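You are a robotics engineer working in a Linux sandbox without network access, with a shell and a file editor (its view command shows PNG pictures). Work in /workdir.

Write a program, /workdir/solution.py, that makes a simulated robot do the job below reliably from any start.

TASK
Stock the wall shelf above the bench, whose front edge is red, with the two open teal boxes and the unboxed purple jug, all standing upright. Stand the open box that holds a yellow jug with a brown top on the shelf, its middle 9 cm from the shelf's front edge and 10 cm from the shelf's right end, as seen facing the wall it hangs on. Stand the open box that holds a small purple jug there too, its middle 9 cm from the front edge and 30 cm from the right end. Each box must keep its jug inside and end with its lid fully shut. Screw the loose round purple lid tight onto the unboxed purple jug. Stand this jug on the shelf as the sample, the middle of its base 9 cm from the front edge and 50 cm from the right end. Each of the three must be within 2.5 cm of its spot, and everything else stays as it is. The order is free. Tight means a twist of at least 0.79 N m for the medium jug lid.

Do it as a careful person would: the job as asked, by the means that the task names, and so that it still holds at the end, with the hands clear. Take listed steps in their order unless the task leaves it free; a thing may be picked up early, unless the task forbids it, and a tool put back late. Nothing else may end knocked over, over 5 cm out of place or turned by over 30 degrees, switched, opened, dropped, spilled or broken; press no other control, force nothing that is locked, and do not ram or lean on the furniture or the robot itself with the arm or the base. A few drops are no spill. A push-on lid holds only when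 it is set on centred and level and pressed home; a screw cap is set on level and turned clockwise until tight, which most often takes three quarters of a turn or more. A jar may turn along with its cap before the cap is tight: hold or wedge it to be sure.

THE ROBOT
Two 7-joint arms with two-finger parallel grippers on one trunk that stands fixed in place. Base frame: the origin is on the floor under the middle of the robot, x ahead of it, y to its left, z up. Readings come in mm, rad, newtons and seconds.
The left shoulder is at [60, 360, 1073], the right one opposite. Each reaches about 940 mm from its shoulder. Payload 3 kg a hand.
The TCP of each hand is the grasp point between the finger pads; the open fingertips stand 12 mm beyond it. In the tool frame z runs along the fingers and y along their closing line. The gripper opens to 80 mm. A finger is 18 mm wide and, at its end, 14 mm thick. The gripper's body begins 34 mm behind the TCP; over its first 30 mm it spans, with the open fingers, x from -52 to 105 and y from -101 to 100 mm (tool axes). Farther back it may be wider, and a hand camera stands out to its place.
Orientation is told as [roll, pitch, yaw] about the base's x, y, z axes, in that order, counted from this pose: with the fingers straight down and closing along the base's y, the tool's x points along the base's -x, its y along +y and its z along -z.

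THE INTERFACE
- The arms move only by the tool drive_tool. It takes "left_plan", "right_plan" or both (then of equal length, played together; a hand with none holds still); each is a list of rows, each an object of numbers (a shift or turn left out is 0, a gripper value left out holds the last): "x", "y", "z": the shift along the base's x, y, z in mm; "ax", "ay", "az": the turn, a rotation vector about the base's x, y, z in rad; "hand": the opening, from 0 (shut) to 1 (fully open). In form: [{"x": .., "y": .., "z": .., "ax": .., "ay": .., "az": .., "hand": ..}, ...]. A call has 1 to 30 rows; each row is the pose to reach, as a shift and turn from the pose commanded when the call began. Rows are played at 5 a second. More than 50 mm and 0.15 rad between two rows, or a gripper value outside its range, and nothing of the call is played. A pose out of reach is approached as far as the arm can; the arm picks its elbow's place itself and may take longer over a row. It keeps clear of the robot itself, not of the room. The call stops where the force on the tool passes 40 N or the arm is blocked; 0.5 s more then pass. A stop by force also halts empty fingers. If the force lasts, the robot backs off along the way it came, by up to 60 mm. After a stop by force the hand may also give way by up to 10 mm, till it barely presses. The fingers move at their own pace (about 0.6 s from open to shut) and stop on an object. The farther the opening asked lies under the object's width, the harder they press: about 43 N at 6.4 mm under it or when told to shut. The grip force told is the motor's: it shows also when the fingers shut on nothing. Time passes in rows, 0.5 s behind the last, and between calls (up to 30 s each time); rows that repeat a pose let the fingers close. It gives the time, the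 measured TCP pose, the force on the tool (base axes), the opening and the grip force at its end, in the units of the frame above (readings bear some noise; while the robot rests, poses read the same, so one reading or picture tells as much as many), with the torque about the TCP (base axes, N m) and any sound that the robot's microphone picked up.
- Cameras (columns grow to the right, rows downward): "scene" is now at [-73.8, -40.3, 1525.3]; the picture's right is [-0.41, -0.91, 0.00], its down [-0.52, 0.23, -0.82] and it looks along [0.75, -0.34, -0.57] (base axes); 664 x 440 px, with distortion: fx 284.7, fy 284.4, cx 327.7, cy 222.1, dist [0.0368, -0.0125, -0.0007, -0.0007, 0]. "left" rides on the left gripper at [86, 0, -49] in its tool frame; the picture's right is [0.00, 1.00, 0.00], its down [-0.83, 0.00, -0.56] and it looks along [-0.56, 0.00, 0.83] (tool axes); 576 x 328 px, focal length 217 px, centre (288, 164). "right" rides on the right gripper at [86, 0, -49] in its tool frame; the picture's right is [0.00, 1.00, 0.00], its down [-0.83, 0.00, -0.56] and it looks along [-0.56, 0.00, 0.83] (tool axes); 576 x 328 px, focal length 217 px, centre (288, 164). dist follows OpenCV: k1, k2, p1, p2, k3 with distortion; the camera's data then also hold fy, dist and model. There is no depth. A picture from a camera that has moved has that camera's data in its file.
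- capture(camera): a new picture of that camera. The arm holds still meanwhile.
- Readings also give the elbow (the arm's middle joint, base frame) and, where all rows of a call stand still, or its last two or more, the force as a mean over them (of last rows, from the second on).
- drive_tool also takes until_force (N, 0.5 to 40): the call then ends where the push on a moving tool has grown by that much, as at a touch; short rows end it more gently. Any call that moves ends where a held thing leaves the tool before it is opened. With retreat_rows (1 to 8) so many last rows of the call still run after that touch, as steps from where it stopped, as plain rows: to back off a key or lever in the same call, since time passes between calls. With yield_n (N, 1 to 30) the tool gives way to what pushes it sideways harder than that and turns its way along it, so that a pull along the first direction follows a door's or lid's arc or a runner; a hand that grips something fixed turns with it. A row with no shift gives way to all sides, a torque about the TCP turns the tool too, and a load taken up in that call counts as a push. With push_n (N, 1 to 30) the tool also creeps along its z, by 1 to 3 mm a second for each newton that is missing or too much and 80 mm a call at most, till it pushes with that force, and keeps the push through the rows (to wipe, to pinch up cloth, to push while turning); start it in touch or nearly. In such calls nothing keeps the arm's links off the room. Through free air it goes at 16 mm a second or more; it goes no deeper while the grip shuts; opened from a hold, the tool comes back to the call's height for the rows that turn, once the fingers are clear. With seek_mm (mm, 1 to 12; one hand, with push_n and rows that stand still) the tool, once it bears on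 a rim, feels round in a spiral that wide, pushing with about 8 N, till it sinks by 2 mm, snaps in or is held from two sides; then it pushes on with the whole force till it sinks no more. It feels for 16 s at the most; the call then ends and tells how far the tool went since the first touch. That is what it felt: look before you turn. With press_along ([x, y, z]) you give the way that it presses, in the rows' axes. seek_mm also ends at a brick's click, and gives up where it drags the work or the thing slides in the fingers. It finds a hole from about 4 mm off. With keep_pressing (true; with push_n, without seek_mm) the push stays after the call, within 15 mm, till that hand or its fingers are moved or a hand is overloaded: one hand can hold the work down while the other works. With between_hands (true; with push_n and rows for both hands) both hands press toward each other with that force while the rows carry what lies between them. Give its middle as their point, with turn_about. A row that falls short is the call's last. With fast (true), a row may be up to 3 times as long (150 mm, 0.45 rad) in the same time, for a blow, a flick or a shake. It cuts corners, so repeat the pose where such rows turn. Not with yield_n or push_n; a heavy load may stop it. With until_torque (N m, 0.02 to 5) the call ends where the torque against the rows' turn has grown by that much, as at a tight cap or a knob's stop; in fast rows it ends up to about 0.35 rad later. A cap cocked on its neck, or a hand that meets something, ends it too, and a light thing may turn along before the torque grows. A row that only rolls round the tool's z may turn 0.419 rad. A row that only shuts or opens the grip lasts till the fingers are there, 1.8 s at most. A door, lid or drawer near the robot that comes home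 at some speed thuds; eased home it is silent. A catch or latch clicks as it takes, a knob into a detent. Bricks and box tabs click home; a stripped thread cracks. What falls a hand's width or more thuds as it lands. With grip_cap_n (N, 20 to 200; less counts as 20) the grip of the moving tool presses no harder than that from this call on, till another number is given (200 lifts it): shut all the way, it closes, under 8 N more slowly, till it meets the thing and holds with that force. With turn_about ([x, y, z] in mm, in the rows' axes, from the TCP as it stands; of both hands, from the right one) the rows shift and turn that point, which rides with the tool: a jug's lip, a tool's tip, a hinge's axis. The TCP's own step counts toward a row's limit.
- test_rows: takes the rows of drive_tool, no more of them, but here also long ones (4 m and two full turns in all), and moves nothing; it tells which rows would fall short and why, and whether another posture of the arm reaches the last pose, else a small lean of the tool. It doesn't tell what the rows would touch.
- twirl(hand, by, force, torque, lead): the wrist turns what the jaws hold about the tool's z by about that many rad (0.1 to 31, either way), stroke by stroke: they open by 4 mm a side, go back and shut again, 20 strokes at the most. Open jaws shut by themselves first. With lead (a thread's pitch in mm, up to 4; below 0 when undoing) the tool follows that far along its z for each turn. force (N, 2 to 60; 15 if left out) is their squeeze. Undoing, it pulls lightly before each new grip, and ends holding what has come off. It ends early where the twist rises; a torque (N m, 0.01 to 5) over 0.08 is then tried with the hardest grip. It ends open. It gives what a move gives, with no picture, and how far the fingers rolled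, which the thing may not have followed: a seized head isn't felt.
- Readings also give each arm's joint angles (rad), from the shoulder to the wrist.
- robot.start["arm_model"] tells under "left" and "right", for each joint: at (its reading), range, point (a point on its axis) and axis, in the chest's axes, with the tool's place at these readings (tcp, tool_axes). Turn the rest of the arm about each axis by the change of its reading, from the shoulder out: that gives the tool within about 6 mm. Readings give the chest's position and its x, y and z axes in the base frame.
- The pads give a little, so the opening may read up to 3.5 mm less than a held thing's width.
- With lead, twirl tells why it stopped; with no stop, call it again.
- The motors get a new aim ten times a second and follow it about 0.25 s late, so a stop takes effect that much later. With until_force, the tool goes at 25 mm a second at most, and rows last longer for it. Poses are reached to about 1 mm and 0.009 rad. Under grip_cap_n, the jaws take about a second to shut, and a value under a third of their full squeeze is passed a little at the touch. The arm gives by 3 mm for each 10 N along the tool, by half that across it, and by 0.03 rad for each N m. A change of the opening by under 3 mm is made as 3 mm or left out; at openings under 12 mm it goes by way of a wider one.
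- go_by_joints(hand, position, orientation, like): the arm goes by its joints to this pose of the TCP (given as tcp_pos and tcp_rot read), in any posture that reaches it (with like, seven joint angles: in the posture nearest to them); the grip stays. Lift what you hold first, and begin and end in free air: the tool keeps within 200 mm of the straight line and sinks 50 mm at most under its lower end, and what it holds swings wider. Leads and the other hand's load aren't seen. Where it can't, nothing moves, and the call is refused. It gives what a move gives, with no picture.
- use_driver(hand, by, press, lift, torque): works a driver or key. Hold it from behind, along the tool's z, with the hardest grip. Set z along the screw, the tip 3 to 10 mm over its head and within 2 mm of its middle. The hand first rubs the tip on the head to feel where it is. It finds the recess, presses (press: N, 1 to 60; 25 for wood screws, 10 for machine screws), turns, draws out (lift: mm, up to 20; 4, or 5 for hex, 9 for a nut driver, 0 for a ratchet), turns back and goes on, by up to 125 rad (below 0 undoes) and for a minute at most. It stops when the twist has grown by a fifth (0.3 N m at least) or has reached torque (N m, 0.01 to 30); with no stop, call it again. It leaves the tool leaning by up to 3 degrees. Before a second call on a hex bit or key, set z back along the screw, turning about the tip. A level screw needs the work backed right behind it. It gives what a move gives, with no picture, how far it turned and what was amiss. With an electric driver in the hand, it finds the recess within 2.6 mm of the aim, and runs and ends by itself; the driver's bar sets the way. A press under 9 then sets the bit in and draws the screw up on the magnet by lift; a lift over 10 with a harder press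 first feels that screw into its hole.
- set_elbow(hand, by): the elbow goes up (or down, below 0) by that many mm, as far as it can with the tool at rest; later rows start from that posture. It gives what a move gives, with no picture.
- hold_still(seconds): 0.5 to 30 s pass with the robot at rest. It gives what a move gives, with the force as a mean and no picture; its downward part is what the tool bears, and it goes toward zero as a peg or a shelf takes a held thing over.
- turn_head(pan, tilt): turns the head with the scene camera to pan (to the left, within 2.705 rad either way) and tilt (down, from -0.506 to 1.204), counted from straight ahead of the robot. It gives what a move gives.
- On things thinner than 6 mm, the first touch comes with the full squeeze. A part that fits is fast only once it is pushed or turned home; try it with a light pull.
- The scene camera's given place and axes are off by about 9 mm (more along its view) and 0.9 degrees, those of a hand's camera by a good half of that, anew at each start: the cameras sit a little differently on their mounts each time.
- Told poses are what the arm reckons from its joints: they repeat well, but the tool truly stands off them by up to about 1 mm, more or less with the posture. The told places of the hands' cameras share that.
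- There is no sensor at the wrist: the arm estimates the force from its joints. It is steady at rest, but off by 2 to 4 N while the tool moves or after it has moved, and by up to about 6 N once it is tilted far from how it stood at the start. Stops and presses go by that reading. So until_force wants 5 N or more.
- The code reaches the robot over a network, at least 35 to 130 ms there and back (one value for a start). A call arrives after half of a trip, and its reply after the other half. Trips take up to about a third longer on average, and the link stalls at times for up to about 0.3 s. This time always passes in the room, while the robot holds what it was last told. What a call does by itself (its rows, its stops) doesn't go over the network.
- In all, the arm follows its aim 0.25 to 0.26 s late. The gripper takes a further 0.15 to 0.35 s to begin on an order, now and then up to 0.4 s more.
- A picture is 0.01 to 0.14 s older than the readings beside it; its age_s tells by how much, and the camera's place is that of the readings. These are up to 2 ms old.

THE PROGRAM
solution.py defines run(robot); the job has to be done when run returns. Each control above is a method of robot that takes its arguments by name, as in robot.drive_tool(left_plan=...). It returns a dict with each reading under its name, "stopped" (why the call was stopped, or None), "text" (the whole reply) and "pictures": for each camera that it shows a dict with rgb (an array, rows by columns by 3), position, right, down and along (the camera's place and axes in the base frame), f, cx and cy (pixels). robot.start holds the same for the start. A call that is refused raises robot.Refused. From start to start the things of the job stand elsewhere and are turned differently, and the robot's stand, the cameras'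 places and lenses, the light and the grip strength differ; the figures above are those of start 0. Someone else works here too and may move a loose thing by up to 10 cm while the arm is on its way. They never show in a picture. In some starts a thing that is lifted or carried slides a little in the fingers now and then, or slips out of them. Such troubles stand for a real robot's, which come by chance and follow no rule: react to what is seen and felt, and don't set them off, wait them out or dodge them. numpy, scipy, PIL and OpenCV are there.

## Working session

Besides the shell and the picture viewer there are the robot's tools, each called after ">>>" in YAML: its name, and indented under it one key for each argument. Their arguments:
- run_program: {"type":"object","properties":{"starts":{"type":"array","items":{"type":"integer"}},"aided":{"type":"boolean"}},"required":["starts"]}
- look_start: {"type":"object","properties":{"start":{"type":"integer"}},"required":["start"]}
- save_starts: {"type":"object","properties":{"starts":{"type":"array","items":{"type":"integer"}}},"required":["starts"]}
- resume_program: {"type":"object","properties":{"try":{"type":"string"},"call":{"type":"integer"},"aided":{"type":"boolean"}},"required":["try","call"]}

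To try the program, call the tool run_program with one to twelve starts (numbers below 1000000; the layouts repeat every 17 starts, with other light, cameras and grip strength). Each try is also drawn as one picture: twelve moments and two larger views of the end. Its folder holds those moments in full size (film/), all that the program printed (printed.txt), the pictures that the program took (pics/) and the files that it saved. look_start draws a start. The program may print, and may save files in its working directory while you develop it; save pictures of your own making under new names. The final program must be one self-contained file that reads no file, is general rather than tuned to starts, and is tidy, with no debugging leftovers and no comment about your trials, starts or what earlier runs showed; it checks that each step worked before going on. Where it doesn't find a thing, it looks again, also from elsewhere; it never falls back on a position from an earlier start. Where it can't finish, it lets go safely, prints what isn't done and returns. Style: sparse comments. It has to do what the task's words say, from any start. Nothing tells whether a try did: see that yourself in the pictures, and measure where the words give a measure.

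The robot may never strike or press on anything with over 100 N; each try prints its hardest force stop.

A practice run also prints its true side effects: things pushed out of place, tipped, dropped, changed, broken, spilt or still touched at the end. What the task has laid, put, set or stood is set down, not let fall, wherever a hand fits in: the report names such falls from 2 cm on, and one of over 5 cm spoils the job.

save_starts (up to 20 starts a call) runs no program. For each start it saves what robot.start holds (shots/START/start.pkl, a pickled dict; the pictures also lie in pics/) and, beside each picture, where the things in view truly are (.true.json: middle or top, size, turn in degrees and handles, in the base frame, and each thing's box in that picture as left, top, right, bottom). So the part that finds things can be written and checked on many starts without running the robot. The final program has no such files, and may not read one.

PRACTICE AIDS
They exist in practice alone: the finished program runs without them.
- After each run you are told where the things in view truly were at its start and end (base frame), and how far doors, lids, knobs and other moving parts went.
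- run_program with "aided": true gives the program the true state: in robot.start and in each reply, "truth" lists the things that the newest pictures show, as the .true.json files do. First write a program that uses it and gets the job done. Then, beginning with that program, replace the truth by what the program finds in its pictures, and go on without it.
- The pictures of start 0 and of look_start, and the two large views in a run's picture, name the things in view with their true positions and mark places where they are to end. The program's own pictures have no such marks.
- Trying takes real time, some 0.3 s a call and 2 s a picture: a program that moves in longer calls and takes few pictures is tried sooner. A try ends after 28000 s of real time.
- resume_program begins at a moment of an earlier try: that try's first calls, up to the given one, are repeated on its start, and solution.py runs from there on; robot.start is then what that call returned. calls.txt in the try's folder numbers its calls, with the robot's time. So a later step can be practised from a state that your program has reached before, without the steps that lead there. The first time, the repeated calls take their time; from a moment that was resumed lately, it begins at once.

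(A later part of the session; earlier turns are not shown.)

View /tmp/o.png

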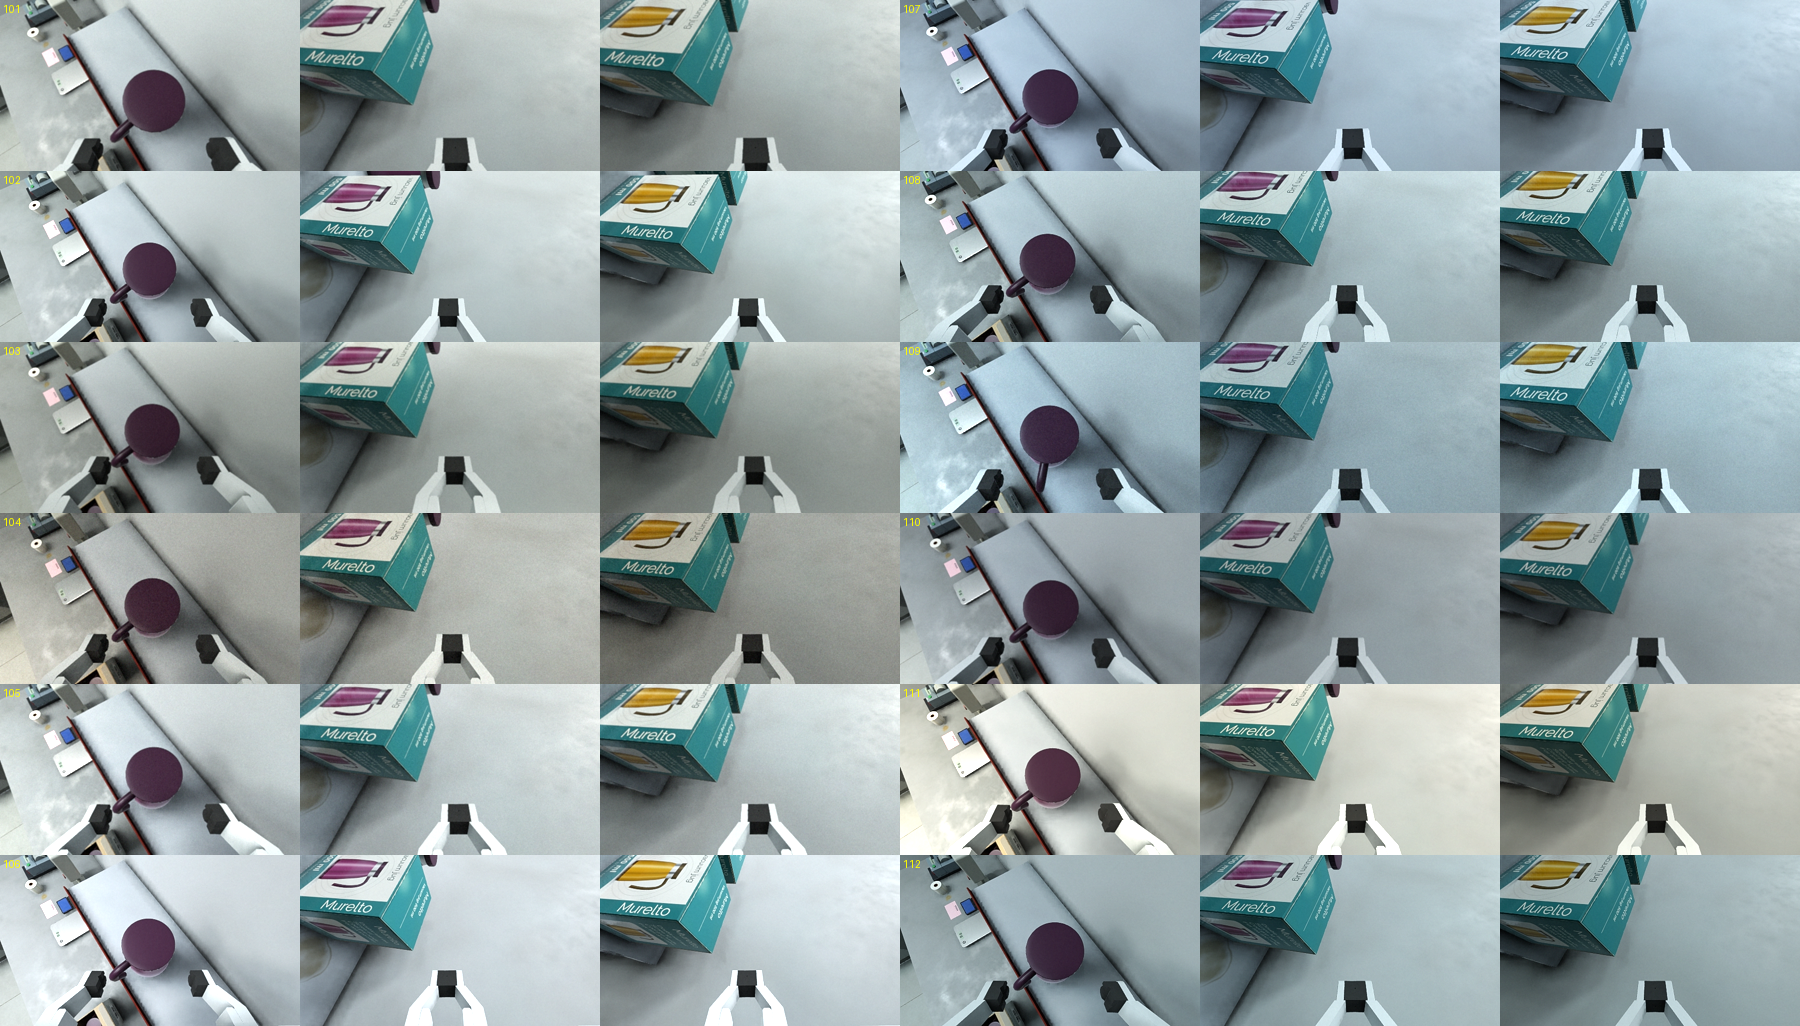

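```bash
cp /workdir/solution.py /workdir/dev/final_v1.py
```

```text
(no output)
```

>>> run_program:
  starts: [113,114,115,116,117,2041,3377,5150,7919,12345,40404,777777]

```text
start 113: the program ran to its end; ended at 391 s after 212 calls; force stops 0; side effects: none; picture: runs/022_start113/film.png
truly, at the start (base frame, mm): small jug box middle [680.0, -350.0, 916.0], turned -180.0 degrees; display shelf top [695.0, -705.0, 1200.0], turned 90.0 degrees; small jug box lid middle [680.0, -438.0, 1053.0], turned to 133.7 degrees (shut 0.0, open 170.0); small jug box middle [420.0, -350.0, 916.0], turned -180.0 degrees; small jug box lid middle [420.0, -438.0, 1053.0], turned to 133.7 degrees (shut 0.0, open 170.0); medium vacuum jug middle [640.0, -196.0, 907.0], turned -180.0 degrees
truly, at the end (base frame, mm): small jug box middle [578.0, -679.0, 1296.0], turned 179.0 degrees; small jug box lid middle [578.0, -678.0, 1391.0], turned to -0.0 degrees (shut 0.0, open 170.0); small jug box middle [375.0, -678.0, 1296.0], turned 179.0 degrees; small jug box lid middle [375.0, -676.0, 1391.0], turned to -0.0 degrees (shut 0.0, open 170.0); medium vacuum jug middle [775.0, -669.0, 1287.0], turned 93.0 degrees; small jug lid middle [390.0, -678.0, 1348.0], turned 179.0 degrees; small vacuum jug middle [374.0, -678.0, 1278.0], turned 179.0 degrees; small jug lid middle [594.0, -679.0, 1348.0], turned 179.0 degrees; small vacuum jug middle [577.0, -679.0, 1278.0], turned 179.0 degrees
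truly, parts that move: small jug box lid turns from 0 (shut) to 170 (open) degrees: 133.7 at the start, 133 to 133.7 on the way, 133 at the end; small jug box lid turns from 0 (shut) to 170 (open) degrees: 133.7 at the start, 133.7 to 133.7 on the way, 133.7 at the end; shopping basket right handle turns from 90 (shut) to -12 (open) degrees: 90 at the start, 90 to 90 on the way, 90 at the end; small jug box lid turns from 0 (shut) to 170 (open) degrees: 132.8 at the start, 132.8 to 132.8 on the way, 132.8 at the end; small jug box lid turns from 0 (shut) to 170 (open) degrees: 132.6 at the start, 132.6 to 132.6 on the way, 132.6 at the end; small jug box lid turns from 0 (shut) to 170 (open) degrees: 132.5 at the start, 132.5 to 132.5 on the way, 132.5 at the end; small jug box lid turns from 0 (shut) to 170 (open) degrees: 132.3 at the start, 132.3 to 132.3 on the way, 132.3 at the end; small jug box lid turns from 0 (shut) to 170 (open) degrees: 132.3 at the start, 132.3 to 132.3 on the way, 132.3 at the end
Done.

start 114: the program ran to its end; ended at 332 s after 200 calls; force stops 0; side effects: none; picture: runs/022_start114/film.png
truly, at the start (base frame, mm): small jug box middle [680.0, -200.0, 916.0], turned -180.0 degrees; display shelf top [695.0, -555.0, 1200.0], turned 90.0 degrees; small jug box lid middle [680.0, -288.0, 1053.0], turned to 133.7 degrees (shut 0.0, open 170.0); small jug box middle [420.0, -200.0, 916.0], turned -180.0 degrees; small jug box lid middle [420.0, -288.0, 1053.0], turned to 133.7 degrees (shut 0.0, open 170.0); medium vacuum jug middle [646.0, -57.0, 907.0], turned -180.0 degrees
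truly, at the end (base frame, mm): small jug box middle [576.0, -529.0, 1296.0], turned 180.0 degrees; display shelf top [695.0, -555.0, 1200.0], turned 90.0 degrees; small jug box lid middle [576.0, -528.0, 1391.0], turned to -0.0 degrees (shut 0.0, open 170.0); small jug box middle [374.0, -529.0, 1296.0], turned 179.0 degrees; small jug box lid middle [374.0, -527.0, 1391.0], turned to -0.0 degrees (shut 0.0, open 170.0); medium vacuum jug middle [775.0, -519.0, 1287.0], turned 94.0 degrees; small jug lid middle [390.0, -528.0, 1348.0], turned 179.0 degrees; small vacuum jug middle [373.0, -528.0, 1278.0], turned 179.0 degrees; small jug lid middle [591.0, -529.0, 1348.0], turned 180.0 degrees; small vacuum jug middle [575.0, -529.0, 1278.0], turned 180.0 degrees
truly, parts that move: small jug box lid turns from 0 (shut) to 170 (open) degrees: 133.7 at the start, 133.7 to 133.7 on the way, 133.7 at the end; small jug box lid turns from 0 (shut) to 170 (open) degrees: 133.7 at the start, 133.7 to 133.7 on the way, 133.7 at the end; shopping basket right handle turns from 90 (shut) to -12 (open) degrees: 90 at the start, 90 to 90 on the way, 90 at the end; small jug box lid turns from 0 (shut) to 170 (open) degrees: 132.3 at the start, 132.3 to 132.3 on the way, 132.3 at the end; small jug box lid turns from 0 (shut) to 170 (open) degrees: 132.2 at the start, 132.2 to 132.2 on the way, 132.2 at the end; small jug box lid turns from 0 (shut) to 170 (open) degrees: 132 at the start, 132 to 132 on the way, 132 at the end; small jug box lid turns from 0 (shut) to 170 (open) degrees: 131.9 at the start, 131.9 to 131.9 on the way, 131.9 at the end; small jug box lid turns from 0 (shut) to 170 (open) degrees: 131.7 at the start, 131.7 to 131.7 on the way, 131.7 at the end
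Done.

start 115: the program ran to its end; ended at 374 s after 221 calls; force stops 0; side effects: none; picture: runs/022_start115/film.png
truly, at the start (base frame, mm): small jug box middle [680.0, -350.0, 916.0], turned 180.0 degrees; display shelf top [695.0, -705.0, 1200.0], turned 90.0 degrees; small jug box lid middle [680.0, -438.0, 1053.0], turned to 133.7 degrees (shut 0.0, open 170.0); small jug box middle [420.0, -350.0, 916.0], turned 180.0 degrees; small jug box lid middle [420.0, -438.0, 1053.0], turned to 133.7 degrees (shut 0.0, open 170.0); medium vacuum jug middle [615.0, -200.0, 907.0], turned -180.0 degrees
truly, at the end (base frame, mm): small jug box middle [578.0, -679.0, 1296.0], turned 179.0 degrees; small jug box lid middle [578.0, -678.0, 1391.0], turned to -0.0 degrees (shut 0.0, open 170.0); small jug box middle [376.0, -677.0, 1296.0], turned 178.0 degrees; small jug box lid middle [376.0, -676.0, 1391.0], turned to -0.0 degrees (shut 0.0, open 170.0); medium vacuum jug middle [775.0, -669.0, 1287.0], turned 91.0 degrees; small jug lid middle [392.0, -678.0, 1348.0], turned 178.0 degrees; small vacuum jug middle [375.0, -677.0, 1278.0], turned 178.0 degrees; small jug lid middle [594.0, -680.0, 1348.0], turned 179.0 degrees; small vacuum jug middle [577.0, -679.0, 1278.0], turned 179.0 degrees
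truly, parts that move: small jug box lid turns from 0 (shut) to 170 (open) degrees: 133.7 at the start, 133 to 133.7 on the way, 133 at the end; small jug box lid turns from 0 (shut) to 170 (open) degrees: 133.7 at the start, 132.6 to 133.7 on the way, 132.6 at the end; shopping basket right handle turns from 90 (shut) to -12 (open) degrees: 90 at the start, 90 to 90 on the way, 90 at the end; small jug box lid turns from 0 (shut) to 170 (open) degrees: 132.9 at the start, 132.9 to 132.9 on the way, 132.9 at the end; small jug box lid turns from 0 (shut) to 170 (open) degrees: 132.8 at the start, 132.8 to 132.8 on the way, 132.8 at the end; small jug box lid turns from 0 (shut) to 170 (open) degrees: 132.6 at the start, 132.6 to 132.6 on the way, 132.6 at the end; small jug box lid turns from 0 (shut) to 170 (open) degrees: 132.5 at the start, 132.5 to 132.5 on the way, 132.5 at the end; small jug box lid turns from 0 (shut) to 170 (open) degrees: 132.4 at the start, 132.4 to 132.4 on the way, 132.4 at the end
screwing the lid on: it slipped in the fingers
Done.

start 116: the program ran to its end; ended at 358 s after 214 calls; force stops 0; side effects: none; picture: runs/022_start116/film.png
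truly, at the start (base frame, mm): small jug box middle [680.0, -300.0, 916.0], turned -180.0 degrees; display shelf top [695.0, -655.0, 1200.0], turned 90.0 degrees; small jug box lid middle [680.0, -388.0, 1053.0], turned to 133.7 degrees (shut 0.0, open 170.0); small jug box middle [420.0, -300.0, 916.0], turned -180.0 degrees; small jug box lid middle [420.0, -388.0, 1053.0], turned to 133.7 degrees (shut 0.0, open 170.0); medium vacuum jug middle [587.0, -181.0, 907.0], turned -180.0 degrees
truly, at the end (base frame, mm): small jug box middle [578.0, -630.0, 1296.0], turned 179.0 degrees; display shelf top [695.0, -655.0, 1200.0], turned 90.0 degrees; small jug box lid middle [578.0, -628.0, 1391.0], turned to -0.0 degrees (shut 0.0, open 170.0); small jug box middle [376.0, -630.0, 1296.0], turned 179.0 degrees; small jug box lid middle [376.0, -629.0, 1391.0], turned to -0.0 degrees (shut 0.0, open 170.0); medium vacuum jug middle [774.0, -618.0, 1287.0], turned 95.0 degrees; small jug lid middle [391.0, -631.0, 1348.0], turned 179.0 degrees; small vacuum jug middle [375.0, -631.0, 1278.0], turned 179.0 degrees; small jug lid middle [593.0, -630.0, 1348.0], turned 179.0 degrees; small vacuum jug middle [577.0, -629.0, 1278.0], turned 179.0 degrees
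truly, parts that move: small jug box lid turns from 0 (shut) to 170 (open) degrees: 133.7 at the start, 133.7 to 133.7 on the way, 133.7 at the end; small jug box lid turns from 0 (shut) to 170 (open) degrees: 133.7 at the start, 133.7 to 133.7 on the way, 133.7 at the end; shopping basket right handle turns from 90 (shut) to -12 (open) degrees: 90 at the start, 90 to 90 on the way, 90 at the end; small jug box lid turns from 0 (shut) to 170 (open) degrees: 133.3 at the start, 133.3 to 133.3 on the way, 133.3 at the end; small jug box lid turns from 0 (shut) to 170 (open) degrees: 133.2 at the start, 133.2 to 133.2 on the way, 133.2 at the end; small jug box lid turns from 0 (shut) to 170 (open) degrees: 133 at the start, 133 to 133 on the way, 133 at the end; small jug box lid turns from 0 (shut) to 170 (open) degrees: 132.9 at the start, 132.9 to 132.9 on the way, 132.9 at the end; small jug box lid turns from 0 (shut) to 170 (open) degrees: 132.7 at the start, 132.7 to 132.7 on the way, 132.7 at the end
Done.

start 117: the program ran to its end; ended at 332 s after 196 calls; force stops 0; side effects: none; picture: runs/022_start117/film.png
truly, at the start (base frame, mm): small jug box middle [680.0, -300.0, 916.0], turned -180.0 degrees; display shelf top [695.0, -655.0, 1200.0], turned 90.0 degrees; small jug box lid middle [680.0, -388.0, 1053.0], turned to 133.7 degrees (shut 0.0, open 170.0); small jug box middle [420.0, -300.0, 916.0], turned -180.0 degrees; small jug box lid middle [420.0, -388.0, 1053.0], turned to 133.7 degrees (shut 0.0, open 170.0); medium vacuum jug middle [609.0, -136.0, 907.0], turned -180.0 degrees
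truly, at the end (base frame, mm): small jug box middle [579.0, -627.0, 1296.0], turned 178.0 degrees; display shelf top [695.0, -655.0, 1200.0], turned 90.0 degrees; small jug box lid middle [579.0, -626.0, 1391.0], turned to -0.0 degrees (shut 0.0, open 170.0); small jug box middle [375.0, -628.0, 1296.0], turned 179.0 degrees; small jug box lid middle [375.0, -626.0, 1391.0], turned to -0.0 degrees (shut 0.0, open 170.0); medium vacuum jug middle [774.0, -618.0, 1287.0], turned 94.0 degrees; small jug lid middle [390.0, -628.0, 1348.0], turned 179.0 degrees; small vacuum jug middle [374.0, -628.0, 1278.0], turned 179.0 degrees; small jug lid middle [594.0, -628.0, 1348.0], turned 178.0 degrees; small vacuum jug middle [578.0, -627.0, 1278.0], turned 178.0 degrees
truly, parts that move: small jug box lid turns from 0 (shut) to 170 (open) degrees: 133.7 at the start, 132.4 to 133.7 on the way, 132.4 at the end; small jug box lid turns from 0 (shut) to 170 (open) degrees: 133.7 at the start, 132.4 to 133.7 on the way, 132.4 at the end; shopping basket right handle turns from 90 (shut) to -12 (open) degrees: 90 at the start, 90 to 90 on the way, 90 at the end; small jug box lid turns from 0 (shut) to 170 (open) degrees: 132.3 at the start, 132.3 to 132.3 on the way, 132.3 at the end; small jug box lid turns from 0 (shut) to 170 (open) degrees: 132.1 at the start, 132.1 to 132.1 on the way, 132.1 at the end; small jug box lid turns from 0 (shut) to 170 (open) degrees: 132 at the start, 132 to 132 on the way, 132 at the end; small jug box lid turns from 0 (shut) to 170 (open) degrees: 131.8 at the start, 131.8 to 131.8 on the way, 131.8 at the end; small jug box lid turns from 0 (shut) to 170 (open) degrees: 131.7 at the start, 131.7 to 131.7 on the way, 131.7 at the end
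Done.

start 2041: the program ran to its end; ended at 343 s after 200 calls; force stops 0; side effects: none; picture: runs/022_start2041/film.png
truly, at the start (base frame, mm): small jug box middle [680.0, -200.0, 916.0], turned 180.0 degrees; display shelf top [695.0, -555.0, 1200.0], turned 90.0 degrees; small jug box lid middle [680.0, -288.0, 1053.0], turned to 133.7 degrees (shut 0.0, open 170.0); small jug box middle [420.0, -200.0, 916.0], turned 180.0 degrees; small jug box lid middle [420.0, -288.0, 1053.0], turned to 133.7 degrees (shut 0.0, open 170.0); medium vacuum jug middle [588.0, -20.0, 907.0], turned -180.0 degrees
truly, at the end (base frame, mm): small jug box middle [578.0, -530.0, 1296.0], turned 180.0 degrees; display shelf top [695.0, -555.0, 1200.0], turned 90.0 degrees; small jug box lid middle [578.0, -529.0, 1391.0], turned to -0.0 degrees (shut 0.0, open 170.0); small jug box middle [374.0, -531.0, 1296.0], turned 179.0 degrees; small jug box lid middle [374.0, -530.0, 1391.0], turned to -0.0 degrees (shut 0.0, open 170.0); medium vacuum jug middle [774.0, -520.0, 1287.0], turned 93.0 degrees; small jug lid middle [390.0, -532.0, 1348.0], turned 179.0 degrees; small vacuum jug middle [373.0, -532.0, 1278.0], turned 179.0 degrees; small jug lid middle [594.0, -532.0, 1348.0], turned 180.0 degrees; small vacuum jug middle [578.0, -531.0, 1278.0], turned 180.0 degrees
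truly, parts that move: small jug box lid turns from 0 (shut) to 170 (open) degrees: 133.7 at the start, 133.7 to 133.7 on the way, 133.7 at the end; small jug box lid turns from 0 (shut) to 170 (open) degrees: 133.7 at the start, 133.7 to 133.7 on the way, 133.7 at the end; shopping basket right handle turns from 90 (shut) to -12 (open) degrees: 90 at the start, 90 to 90 on the way, 90 at the end; small jug box lid turns from 0 (shut) to 170 (open) degrees: 132.8 at the start, 132.8 to 132.8 on the way, 132.8 at the end; small jug box lid turns from 0 (shut) to 170 (open) degrees: 132.7 at the start, 132.7 to 132.7 on the way, 132.7 at the end; small jug box lid turns from 0 (shut) to 170 (open) degrees: 132.5 at the start, 132.5 to 132.5 on the way, 132.5 at the end; small jug box lid turns from 0 (shut) to 170 (open) degrees: 132.4 at the start, 132.4 to 132.4 on the way, 132.4 at the end; small jug box lid turns from 0 (shut) to 170 (open) degrees: 132.2 at the start, 132.2 to 132.2 on the way, 132.2 at the end
Done.

start 3377: the program ran to its end; ended at 338 s after 195 calls; force stops 0; side effects: none; picture: runs/022_start3377/film.png
truly, at the start (base frame, mm): small jug box middle [680.0, -350.0, 916.0], turned 180.0 degrees; display shelf top [695.0, -705.0, 1200.0], turned 90.0 degrees; small jug box lid middle [680.0, -438.0, 1053.0], turned to 133.7 degrees (shut 0.0, open 170.0); small jug box middle [420.0, -350.0, 916.0], turned 180.0 degrees; small jug box lid middle [420.0, -438.0, 1053.0], turned to 133.7 degrees (shut 0.0, open 170.0); medium vacuum jug middle [640.0, -196.0, 907.0], turned -180.0 degrees
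truly, at the end (base frame, mm): small jug box middle [579.0, -679.0, 1296.0], turned 180.0 degrees; small jug box lid middle [579.0, -678.0, 1391.0], turned to -0.0 degrees (shut 0.0, open 170.0); small jug box middle [375.0, -680.0, 1296.0], turned 180.0 degrees; small jug box lid middle [375.0, -679.0, 1391.0], turned to -0.0 degrees (shut 0.0, open 170.0); medium vacuum jug middle [773.0, -668.0, 1287.0], turned 93.0 degrees; small jug lid middle [391.0, -680.0, 1348.0], turned 180.0 degrees; small vacuum jug middle [375.0, -680.0, 1278.0], turned 180.0 degrees; small jug lid middle [595.0, -679.0, 1348.0], turned 180.0 degrees; small vacuum jug middle [578.0, -679.0, 1278.0], turned 180.0 degrees
truly, parts that move: small jug box lid turns from 0 (shut) to 170 (open) degrees: 133.7 at the start, 132.3 to 133.7 on the way, 132.3 at the end; small jug box lid turns from 0 (shut) to 170 (open) degrees: 133.7 at the start, 132.1 to 133.7 on the way, 132.1 at the end; shopping basket right handle turns from 90 (shut) to -12 (open) degrees: 90 at the start, 90 to 90 on the way, 90 at the end; small jug box lid turns from 0 (shut) to 170 (open) degrees: 132.3 at the start, 132.3 to 132.3 on the way, 132.3 at the end; small jug box lid turns from 0 (shut) to 170 (open) degrees: 132.1 at the start, 132.1 to 132.1 on the way, 132.1 at the end; small jug box lid turns from 0 (shut) to 170 (open) degrees: 132 at the start, 132 to 132 on the way, 132 at the end; small jug box lid turns from 0 (shut) to 170 (open) degrees: 131.8 at the start, 131.8 to 131.8 on the way, 131.8 at the end; small jug box lid turns from 0 (shut) to 170 (open) degrees: 131.8 at the start, 131.8 to 131.8 on the way, 131.8 at the end
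Done.

start 5150: the program ran to its end; ended at 378 s after 219 calls; force stops 0; side effects: none; picture: runs/022_start5150/film.png
truly, at the start (base frame, mm): small jug box middle [680.0, -200.0, 916.0], turned -180.0 degrees; display shelf top [695.0, -555.0, 1200.0], turned 90.0 degrees; small jug box lid middle [680.0, -288.0, 1053.0], turned to 133.7 degrees (shut 0.0, open 170.0); small jug box middle [420.0, -200.0, 916.0], turned -180.0 degrees; small jug box lid middle [420.0, -288.0, 1053.0], turned to 133.7 degrees (shut 0.0, open 170.0); medium vacuum jug middle [635.0, -51.0, 907.0], turned -180.0 degrees
truly, at the end (base frame, mm): small jug box middle [578.0, -530.0, 1296.0], turned 179.0 degrees; display shelf top [695.0, -555.0, 1200.0], turned 90.0 degrees; small jug box lid middle [578.0, -529.0, 1391.0], turned to -0.0 degrees (shut 0.0, open 170.0); small jug box middle [374.0, -530.0, 1296.0], turned 179.0 degrees; small jug box lid middle [374.0, -529.0, 1391.0], turned to -0.0 degrees (shut 0.0, open 170.0); medium vacuum jug middle [773.0, -520.0, 1287.0], turned 95.0 degrees; small jug lid middle [390.0, -530.0, 1348.0], turned 179.0 degrees; small vacuum jug middle [373.0, -530.0, 1278.0], turned 179.0 degrees; small jug lid middle [594.0, -531.0, 1348.0], turned 179.0 degrees; small vacuum jug middle [577.0, -530.0, 1278.0], turned 179.0 degrees
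truly, parts that move: small jug box lid turns from 0 (shut) to 170 (open) degrees: 133.7 at the start, 132.9 to 133.7 on the way, 132.9 at the end; small jug box lid turns from 0 (shut) to 170 (open) degrees: 133.7 at the start, 133.2 to 133.7 on the way, 133.2 at the end; shopping basket right handle turns from 90 (shut) to -12 (open) degrees: 90 at the start, 90 to 90 on the way, 90 at the end; small jug box lid turns from 0 (shut) to 170 (open) degrees: 132.9 at the start, 132.9 to 132.9 on the way, 132.9 at the end; small jug box lid turns from 0 (shut) to 170 (open) degrees: 132.7 at the start, 132.7 to 132.7 on the way, 132.7 at the end; small jug box lid turns from 0 (shut) to 170 (open) degrees: 132.6 at the start, 132.6 to 132.6 on the way, 132.6 at the end; small jug box lid turns from 0 (shut) to 170 (open) degrees: 132.4 at the start, 132.4 to 132.4 on the way, 132.4 at the end; small jug box lid turns from 0 (shut) to 170 (open) degrees: 132.3 at the start, 132.3 to 132.3 on the way, 132.3 at the end
Done.

start 7919: the program ran to its end; ended at 341 s after 200 calls; force stops 0; side effects: none; picture: runs/022_start7919/film.png
truly, at the start (base frame, mm): small jug box middle [680.0, -300.0, 916.0], turned 180.0 degrees; display shelf top [695.0, -655.0, 1200.0], turned 90.0 degrees; small jug box lid middle [680.0, -388.0, 1053.0], turned to 133.7 degrees (shut 0.0, open 170.0); small jug box middle [420.0, -300.0, 916.0], turned 180.0 degrees; small jug box lid middle [420.0, -388.0, 1053.0], turned to 133.7 degrees (shut 0.0, open 170.0); medium vacuum jug middle [587.0, -181.0, 907.0], turned -180.0 degrees
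truly, at the end (base frame, mm): small jug box middle [579.0, -628.0, 1296.0], turned 180.0 degrees; display shelf top [695.0, -655.0, 1200.0], turned 90.0 degrees; small jug box lid middle [579.0, -627.0, 1391.0], turned to -0.0 degrees (shut 0.0, open 170.0); small jug box middle [375.0, -629.0, 1296.0], turned 180.0 degrees; small jug box lid middle [375.0, -627.0, 1391.0], turned to -0.0 degrees (shut 0.0, open 170.0); medium vacuum jug middle [773.0, -615.0, 1287.0], turned 94.0 degrees; small jug lid middle [391.0, -629.0, 1348.0], turned 180.0 degrees; small vacuum jug middle [374.0, -629.0, 1278.0], turned 180.0 degrees; small jug lid middle [594.0, -628.0, 1348.0], turned 180.0 degrees; small vacuum jug middle [578.0, -628.0, 1278.0], turned 180.0 degrees
truly, parts that move: small jug box lid turns from 0 (shut) to 170 (open) degrees: 133.7 at the start, 133.7 to 133.7 on the way, 133.7 at the end; small jug box lid turns from 0 (shut) to 170 (open) degrees: 133.7 at the start, 133.6 to 133.7 on the way, 133.6 at the end; shopping basket right handle turns from 90 (shut) to -12 (open) degrees: 90 at the start, 90 to 90 on the way, 90 at the end; small jug box lid turns from 0 (shut) to 170 (open) degrees: 132.2 at the start, 132.2 to 132.2 on the way, 132.2 at the end; small jug box lid turns from 0 (shut) to 170 (open) degrees: 132.1 at the start, 132.1 to 132.1 on the way, 132.1 at the end; small jug box lid turns from 0 (shut) to 170 (open) degrees: 131.9 at the start, 131.9 to 131.9 on the way, 131.9 at the end; small jug box lid turns from 0 (shut) to 170 (open) degrees: 131.8 at the start, 131.8 to 131.8 on the way, 131.8 at the end; small jug box lid turns from 0 (shut) to 170 (open) degrees: 131.6 at the start, 131.6 to 131.6 on the way, 131.6 at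 the end
Done.

start 12345: the program ran to its end; ended at 339 s after 198 calls; force stops 0; side effects: none; picture: runs/022_start12345/film.png
truly, at the start (base frame, mm): small jug box middle [680.0, -300.0, 916.0], turned -180.0 degrees; display shelf top [695.0, -655.0, 1200.0], turned 90.0 degrees; small jug box lid middle [680.0, -388.0, 1053.0], turned to 133.7 degrees (shut 0.0, open 170.0); small jug box middle [420.0, -300.0, 916.0], turned -180.0 degrees; small jug box lid middle [420.0, -388.0, 1053.0], turned to 133.7 degrees (shut 0.0, open 170.0); medium vacuum jug middle [611.0, -143.0, 907.0], turned -180.0 degrees
truly, at the end (base frame, mm): small jug box middle [577.0, -627.0, 1296.0], turned 179.0 degrees; small jug box lid middle [577.0, -625.0, 1391.0], turned to -0.0 degrees (shut 0.0, open 170.0); small jug box middle [375.0, -630.0, 1296.0], turned 180.0 degrees; small jug box lid middle [375.0, -629.0, 1391.0], turned to -0.0 degrees (shut 0.0, open 170.0); medium vacuum jug middle [775.0, -616.0, 1287.0], turned 91.0 degrees; small jug lid middle [391.0, -630.0, 1348.0], turned 180.0 degrees; small vacuum jug middle [375.0, -630.0, 1278.0], turned 180.0 degrees; small jug lid middle [592.0, -627.0, 1348.0], turned 179.0 degrees; small vacuum jug middle [576.0, -627.0, 1278.0], turned 179.0 degrees
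truly, parts that move: small jug box lid turns from 0 (shut) to 170 (open) degrees: 133.7 at the start, 133.7 to 133.7 on the way, 133.7 at the end; small jug box lid turns from 0 (shut) to 170 (open) degrees: 133.7 at the start, 133.7 to 133.7 on the way, 133.7 at the end; shopping basket right handle turns from 90 (shut) to -12 (open) degrees: 90 at the start, 90 to 90 on the way, 90 at the end; small jug box lid turns from 0 (shut) to 170 (open) degrees: 133.5 at the start, 133.5 to 133.5 on the way, 133.5 at the end; small jug box lid turns from 0 (shut) to 170 (open) degrees: 133.4 at the start, 133.4 to 133.4 on the way, 133.4 at the end; small jug box lid turns from 0 (shut) to 170 (open) degrees: 133.2 at the start, 133.2 to 133.2 on the way, 133.2 at the end; small jug box lid turns from 0 (shut) to 170 (open) degrees: 133.1 at the start, 133.1 to 133.1 on the way, 133.1 at the end; small jug box lid turns from 0 (shut) to 170 (open) degrees: 132.9 at the start, 132.9 to 132.9 on the way, 132.9 at the end
Done.

start 40404: the program ran to its end; ended at 335 s after 196 calls; force stops 0; side effects: none; picture: runs/022_start40404/film.png
truly, at the start (base frame, mm): small jug box middle [680.0, -200.0, 916.0], turned -180.0 degrees; display shelf top [695.0, -555.0, 1200.0], turned 90.0 degrees; small jug box lid middle [680.0, -288.0, 1053.0], turned to 133.7 degrees (shut 0.0, open 170.0); small jug box middle [420.0, -200.0, 916.0], turned -180.0 degrees; small jug box lid middle [420.0, -288.0, 1053.0], turned to 133.7 degrees (shut 0.0, open 170.0); medium vacuum jug middle [646.0, -57.0, 907.0], turned -180.0 degrees
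truly, at the end (base frame, mm): small jug box middle [578.0, -530.0, 1296.0], turned 180.0 degrees; display shelf top [695.0, -555.0, 1200.0], turned 90.0 degrees; small jug box lid middle [578.0, -529.0, 1391.0], turned to -0.0 degrees (shut 0.0, open 170.0); small jug box middle [374.0, -530.0, 1296.0], turned 179.0 degrees; small jug box lid middle [374.0, -529.0, 1391.0], turned to -0.0 degrees (shut 0.0, open 170.0); medium vacuum jug middle [774.0, -519.0, 1287.0], turned 94.0 degrees; small jug lid middle [390.0, -530.0, 1348.0], turned 179.0 degrees; small vacuum jug middle [373.0, -530.0, 1278.0], turned 179.0 degrees; small jug lid middle [594.0, -531.0, 1348.0], turned 180.0 degrees; small vacuum jug middle [577.0, -531.0, 1278.0], turned 180.0 degrees
truly, parts that move: small jug box lid turns from 0 (shut) to 170 (open) degrees: 133.7 at the start, 133.7 to 133.7 on the way, 133.7 at the end; small jug box lid turns from 0 (shut) to 170 (open) degrees: 133.7 at the start, 133.7 to 133.7 on the way, 133.7 at the end; shopping basket right handle turns from 90 (shut) to -12 (open) degrees: 90 at the start, 90 to 90 on the way, 90 at the end; small jug box lid turns from 0 (shut) to 170 (open) degrees: 133 at the start, 133 to 133 on the way, 133 at the end; small jug box lid turns from 0 (shut) to 170 (open) degrees: 133 at the start, 133 to 133 on the way, 133 at the end; small jug box lid turns from 0 (shut) to 170 (open) degrees: 132.8 at the start, 132.8 to 132.8 on the way, 132.8 at the end; small jug box lid turns from 0 (shut) to 170 (open) degrees: 132.7 at the start, 132.7 to 132.7 on the way, 132.7 at the end; small jug box lid turns from 0 (shut) to 170 (open) degrees: 132.5 at the start, 132.5 to 132.5 on the way, 132.5 at the end
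Done.

start 777777: the program ran to its end; ended at 327 s after 198 calls; force stops 0; side effects: none; picture: runs/022_start777777/film.png
truly, at the start (base frame, mm): small jug box middle [680.0, -300.0, 916.0], turned 180.0 degrees; display shelf top [695.0, -655.0, 1200.0], turned 90.0 degrees; small jug box lid middle [680.0, -388.0, 1053.0], turned to 133.7 degrees (shut 0.0, open 170.0); small jug box middle [420.0, -300.0, 916.0], turned 180.0 degrees; small jug box lid middle [420.0, -388.0, 1053.0], turned to 133.7 degrees (shut 0.0, open 170.0); medium vacuum jug middle [598.0, -106.0, 907.0], turned -180.0 degrees
truly, at the end (base frame, mm): small jug box middle [579.0, -629.0, 1296.0], turned 180.0 degrees; display shelf top [695.0, -655.0, 1200.0], turned 90.0 degrees; small jug box lid middle [579.0, -628.0, 1391.0], turned to -0.0 degrees (shut 0.0, open 170.0); small jug box middle [375.0, -630.0, 1296.0], turned 179.0 degrees; small jug box lid middle [375.0, -629.0, 1391.0], turned to -0.0 degrees (shut 0.0, open 170.0); medium vacuum jug middle [776.0, -618.0, 1287.0], turned 91.0 degrees; small jug lid middle [390.0, -630.0, 1348.0], turned 179.0 degrees; small vacuum jug middle [374.0, -630.0, 1278.0], turned 179.0 degrees; small jug lid middle [595.0, -629.0, 1348.0], turned 180.0 degrees; small vacuum jug middle [578.0, -629.0, 1278.0], turned 180.0 degrees
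truly, parts that move: small jug box lid turns from 0 (shut) to 170 (open) degrees: 133.7 at the start, 132.7 to 133.7 on the way, 132.7 at the end; small jug box lid turns from 0 (shut) to 170 (open) degrees: 133.7 at the start, 133.7 to 133.7 on the way, 133.7 at the end; shopping basket right handle turns from 90 (shut) to -12 (open) degrees: 90 at the start, 90 to 90 on the way, 90 at the end; small jug box lid turns from 0 (shut) to 170 (open) degrees: 132.6 at the start, 132.6 to 132.6 on the way, 132.6 at the end; small jug box lid turns from 0 (shut) to 170 (open) degrees: 132.5 at the start, 132.5 to 132.5 on the way, 132.5 at the end; small jug box lid turns from 0 (shut) to 170 (open) degrees: 132.4 at the start, 132.4 to 132.4 on the way, 132.4 at the end; small jug box lid turns from 0 (shut) to 170 (open) degrees: 132.2 at the start, 132.2 to 132.2 on the way, 132.2 at the end; small jug box lid turns from 0 (shut) to 170 (open) degrees: 132.1 at the start, 132.1 to 132.1 on the way, 132.1 at the end
Done.
```

```bash
cd /workdir && cmp solution.py dev/final_v1.py && echo same && wc solution.py && ls runs | tail -30 && cat runs/022_start115/printed.txt && ls runs/022_start115 runs/022_start115/pics | head -100
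```

```text
same
  972  5586 46302 solution.py
019_start22
019_start25
019_start26
019_start31
020_start34
020_start38
021_start101
021_start102
021_start103
021_start104
021_start105
021_start106
021_start107
021_start108
021_start109
021_start110
021_start111
021_start112
022_start113
022_start114
022_start115
022_start116
022_start117
022_start12345
022_start2041
022_start3377
022_start40404
022_start5150
022_start777777
022_start7919
screwing the lid on: it slipped in the fingers
Done.
runs/022_start115:
calls.txt
film
film.png
pics
printed.txt
solution.py

runs/022_start115/pics:
000_left.json
000_left.png
000_right.json
000_right.png
000_scene.json
000_scene.png
003_right.json
003_right.png
004_scene.json
004_scene.png
007_right.json
007_right.png
010_right.json
010_right.png
013_right.json
013_right.png
017_right.json
017_right.png
019_right.json
019_right.png
023_right.json
023_right.png
027_right.json
027_right.png
032_right.json
032_right.png
034_right.json
034_right.png
036_right.json
036_right.png
037_right.json
037_right.png
039_right.json
039_right.png
044_right.json
044_right.png
048_right.json
048_right.png
065_right.json
065_right.png
070_right.json
070_right.png
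085_right.json
085_right.png
090_right.json
090_right.png
095_right.json
095_right.png
105_right.json
105_right.png
110_right.json
110_right.png
113_right.json
113_right.png
124_right.json
124_right.png
134_right.json
134_right.png
161_right.json
161_right.png
163_right.json
163_right.png
178_right.json
178_right.png
183_right.json
183_right.png
185_right.json
185_right.png
188_right.json
188_right.png
210_right.json
210_right.png
218_right.json
218_right.png
223_right.json
223_right.png
227_right.json
227_right.png
249_right.json
249_right.png
256_right.json
256_right.png
```

```bash
cd /workdir && cat runs/022_start115/calls.txt | cut -c1-220 | head -150
```

```text
1 2.3 s go_by_joints
2 3.9 s go_by_joints
3 4.0 s capture
4 4.1 s capture
5 7.0 s turn_head
6 8.5 s go_by_joints
7 8.6 s capture
8 12.0 s go_by_joints
9 12.1 s capture
10 13.1 s go_by_joints
11 14.1 s drive_tool
12 14.1 s capture
13 15.2 s drive_tool
14 18.1 s go_by_joints
15 18.1 s capture
16 21.3 s go_by_joints
17 21.3 s capture
18 22.4 s go_by_joints
19 23.4 s drive_tool
20 23.4 s capture
21 24.5 s drive_tool
22 26.3 s go_by_joints
23 27.1 s drive_tool
24 27.1 s capture
25 28.6 s drive_tool
26 34.6 s go_by_joints
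27 34.7 s capture
28 36.5 s go_by_joints
29 36.5 s capture
30 39.3 s go_by_joints
31 39.4 s capture
32 40.8 s capture
33 42.4 s capture
34 43.7 s drive_tool
35 46.4 s go_by_joints
36 47.2 s drive_tool
37 47.2 s capture
38 48.1 s drive_tool
39 49.9 s go_by_joints
40 51.1 s drive_tool
41 51.1 s capture
42 52.2 s drive_tool
43 54.5 s drive_tool
44 56.1 s drive_tool
45 57.0 s drive_tool
46 58.8 s drive_tool
47 60.6 s drive_tool
48 62.6 s drive_tool
49 63.7 s drive_tool
50 65.2 s drive_tool
51 66.8 s drive_tool
52 70.7 s go_by_joints
53 71.5 s drive_tool
54 71.5 s capture
55 72.4 s drive_tool
56 76.6 s go_by_joints
57 78.8 s drive_tool
58 78.8 s capture
59 79.7 s drive_tool
60 81.8 s drive_tool
61 83.4 s drive_tool
62 85.1 s drive_tool
63 86.2 s drive_tool
64 87.8 s drive_tool
65 88.8 s drive_tool
66 90.3 s drive_tool
67 91.9 s drive_tool
68 96.1 s go_by_joints
69 96.9 s drive_tool
70 97.0 s capture
71 97.8 s drive_tool
72 102.1 s go_by_joints
73 104.4 s drive_tool
74 104.4 s capture
75 106.7 s drive_tool
76 110.2 s go_by_joints
77 112.5 s drive_tool
78 112.6 s capture
79 113.4 s drive_tool
80 115.6 s drive_tool
81 117.7 s drive_tool
82 120.8 s drive_tool
83 121.6 s drive_tool
84 128.5 s go_by_joints
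85 129.3 s drive_tool
86 129.3 s capture
87 132.0 s go_by_joints
88 133.9 s go_by_joints
89 135.4 s drive_tool
90 135.5 s capture
91 138.0 s drive_tool
92 139.5 s drive_tool
93 139.6 s capture
94 141.0 s drive_tool
95 142.7 s drive_tool
96 143.8 s drive_tool
97 149.6 s drive_tool
98 157.9 s drive_tool
99 160.3 s drive_tool
100 161.3 s drive_tool
101 166.1 s go_by_joints
102 166.2 s capture
103 167.2 s drive_tool
104 169.6 s drive_tool
105 171.2 s drive_tool
106 180.3 s drive_tool
107 181.8 s drive_tool
108 182.8 s drive_tool
109 185.8 s go_by_joints
110 185.8 s capture
111 186.9 s drive_tool
112 189.3 s drive_tool
113 190.8 s drive_tool
114 192.2 s drive_tool
115 193.6 s drive_tool
116 194.9 s drive_tool
117 196.3 s drive_tool
118 197.7 s drive_tool
119 199.0 s drive_tool
120 200.4 s drive_tool
121 201.7 s drive_tool
122 203.1 s drive_tool
123 205.4 s drive_tool
124 206.5 s drive_tool
125 208.1 s drive_tool
126 210.4 s drive_tool
127 212.2 s go_by_joints
128 214.1 s go_by_joints
129 215.3 s drive_tool
130 216.3 s drive_tool
131 217.8 s go_by_joints
132 219.3 s go_by_joints
133 220.5 s drive_tool
134 220.5 s capture
135 221.4 s drive_tool
136 221.5 s capture
137 222.5 s drive_tool
138 225.0 s drive_tool
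139 226.6 s drive_tool
140 227.6 s drive_tool
141 230.7 s drive_tool
142 234.9 s drive_tool
143 238.1 s drive_tool
144 239.2 s drive_tool
145 241.6 s drive_tool
146 242.8 s drive_tool
147 244.3 s drive_tool
148 245.6 s drive_tool
149 245.7 s capture
150 248.1 s drive_tool
```

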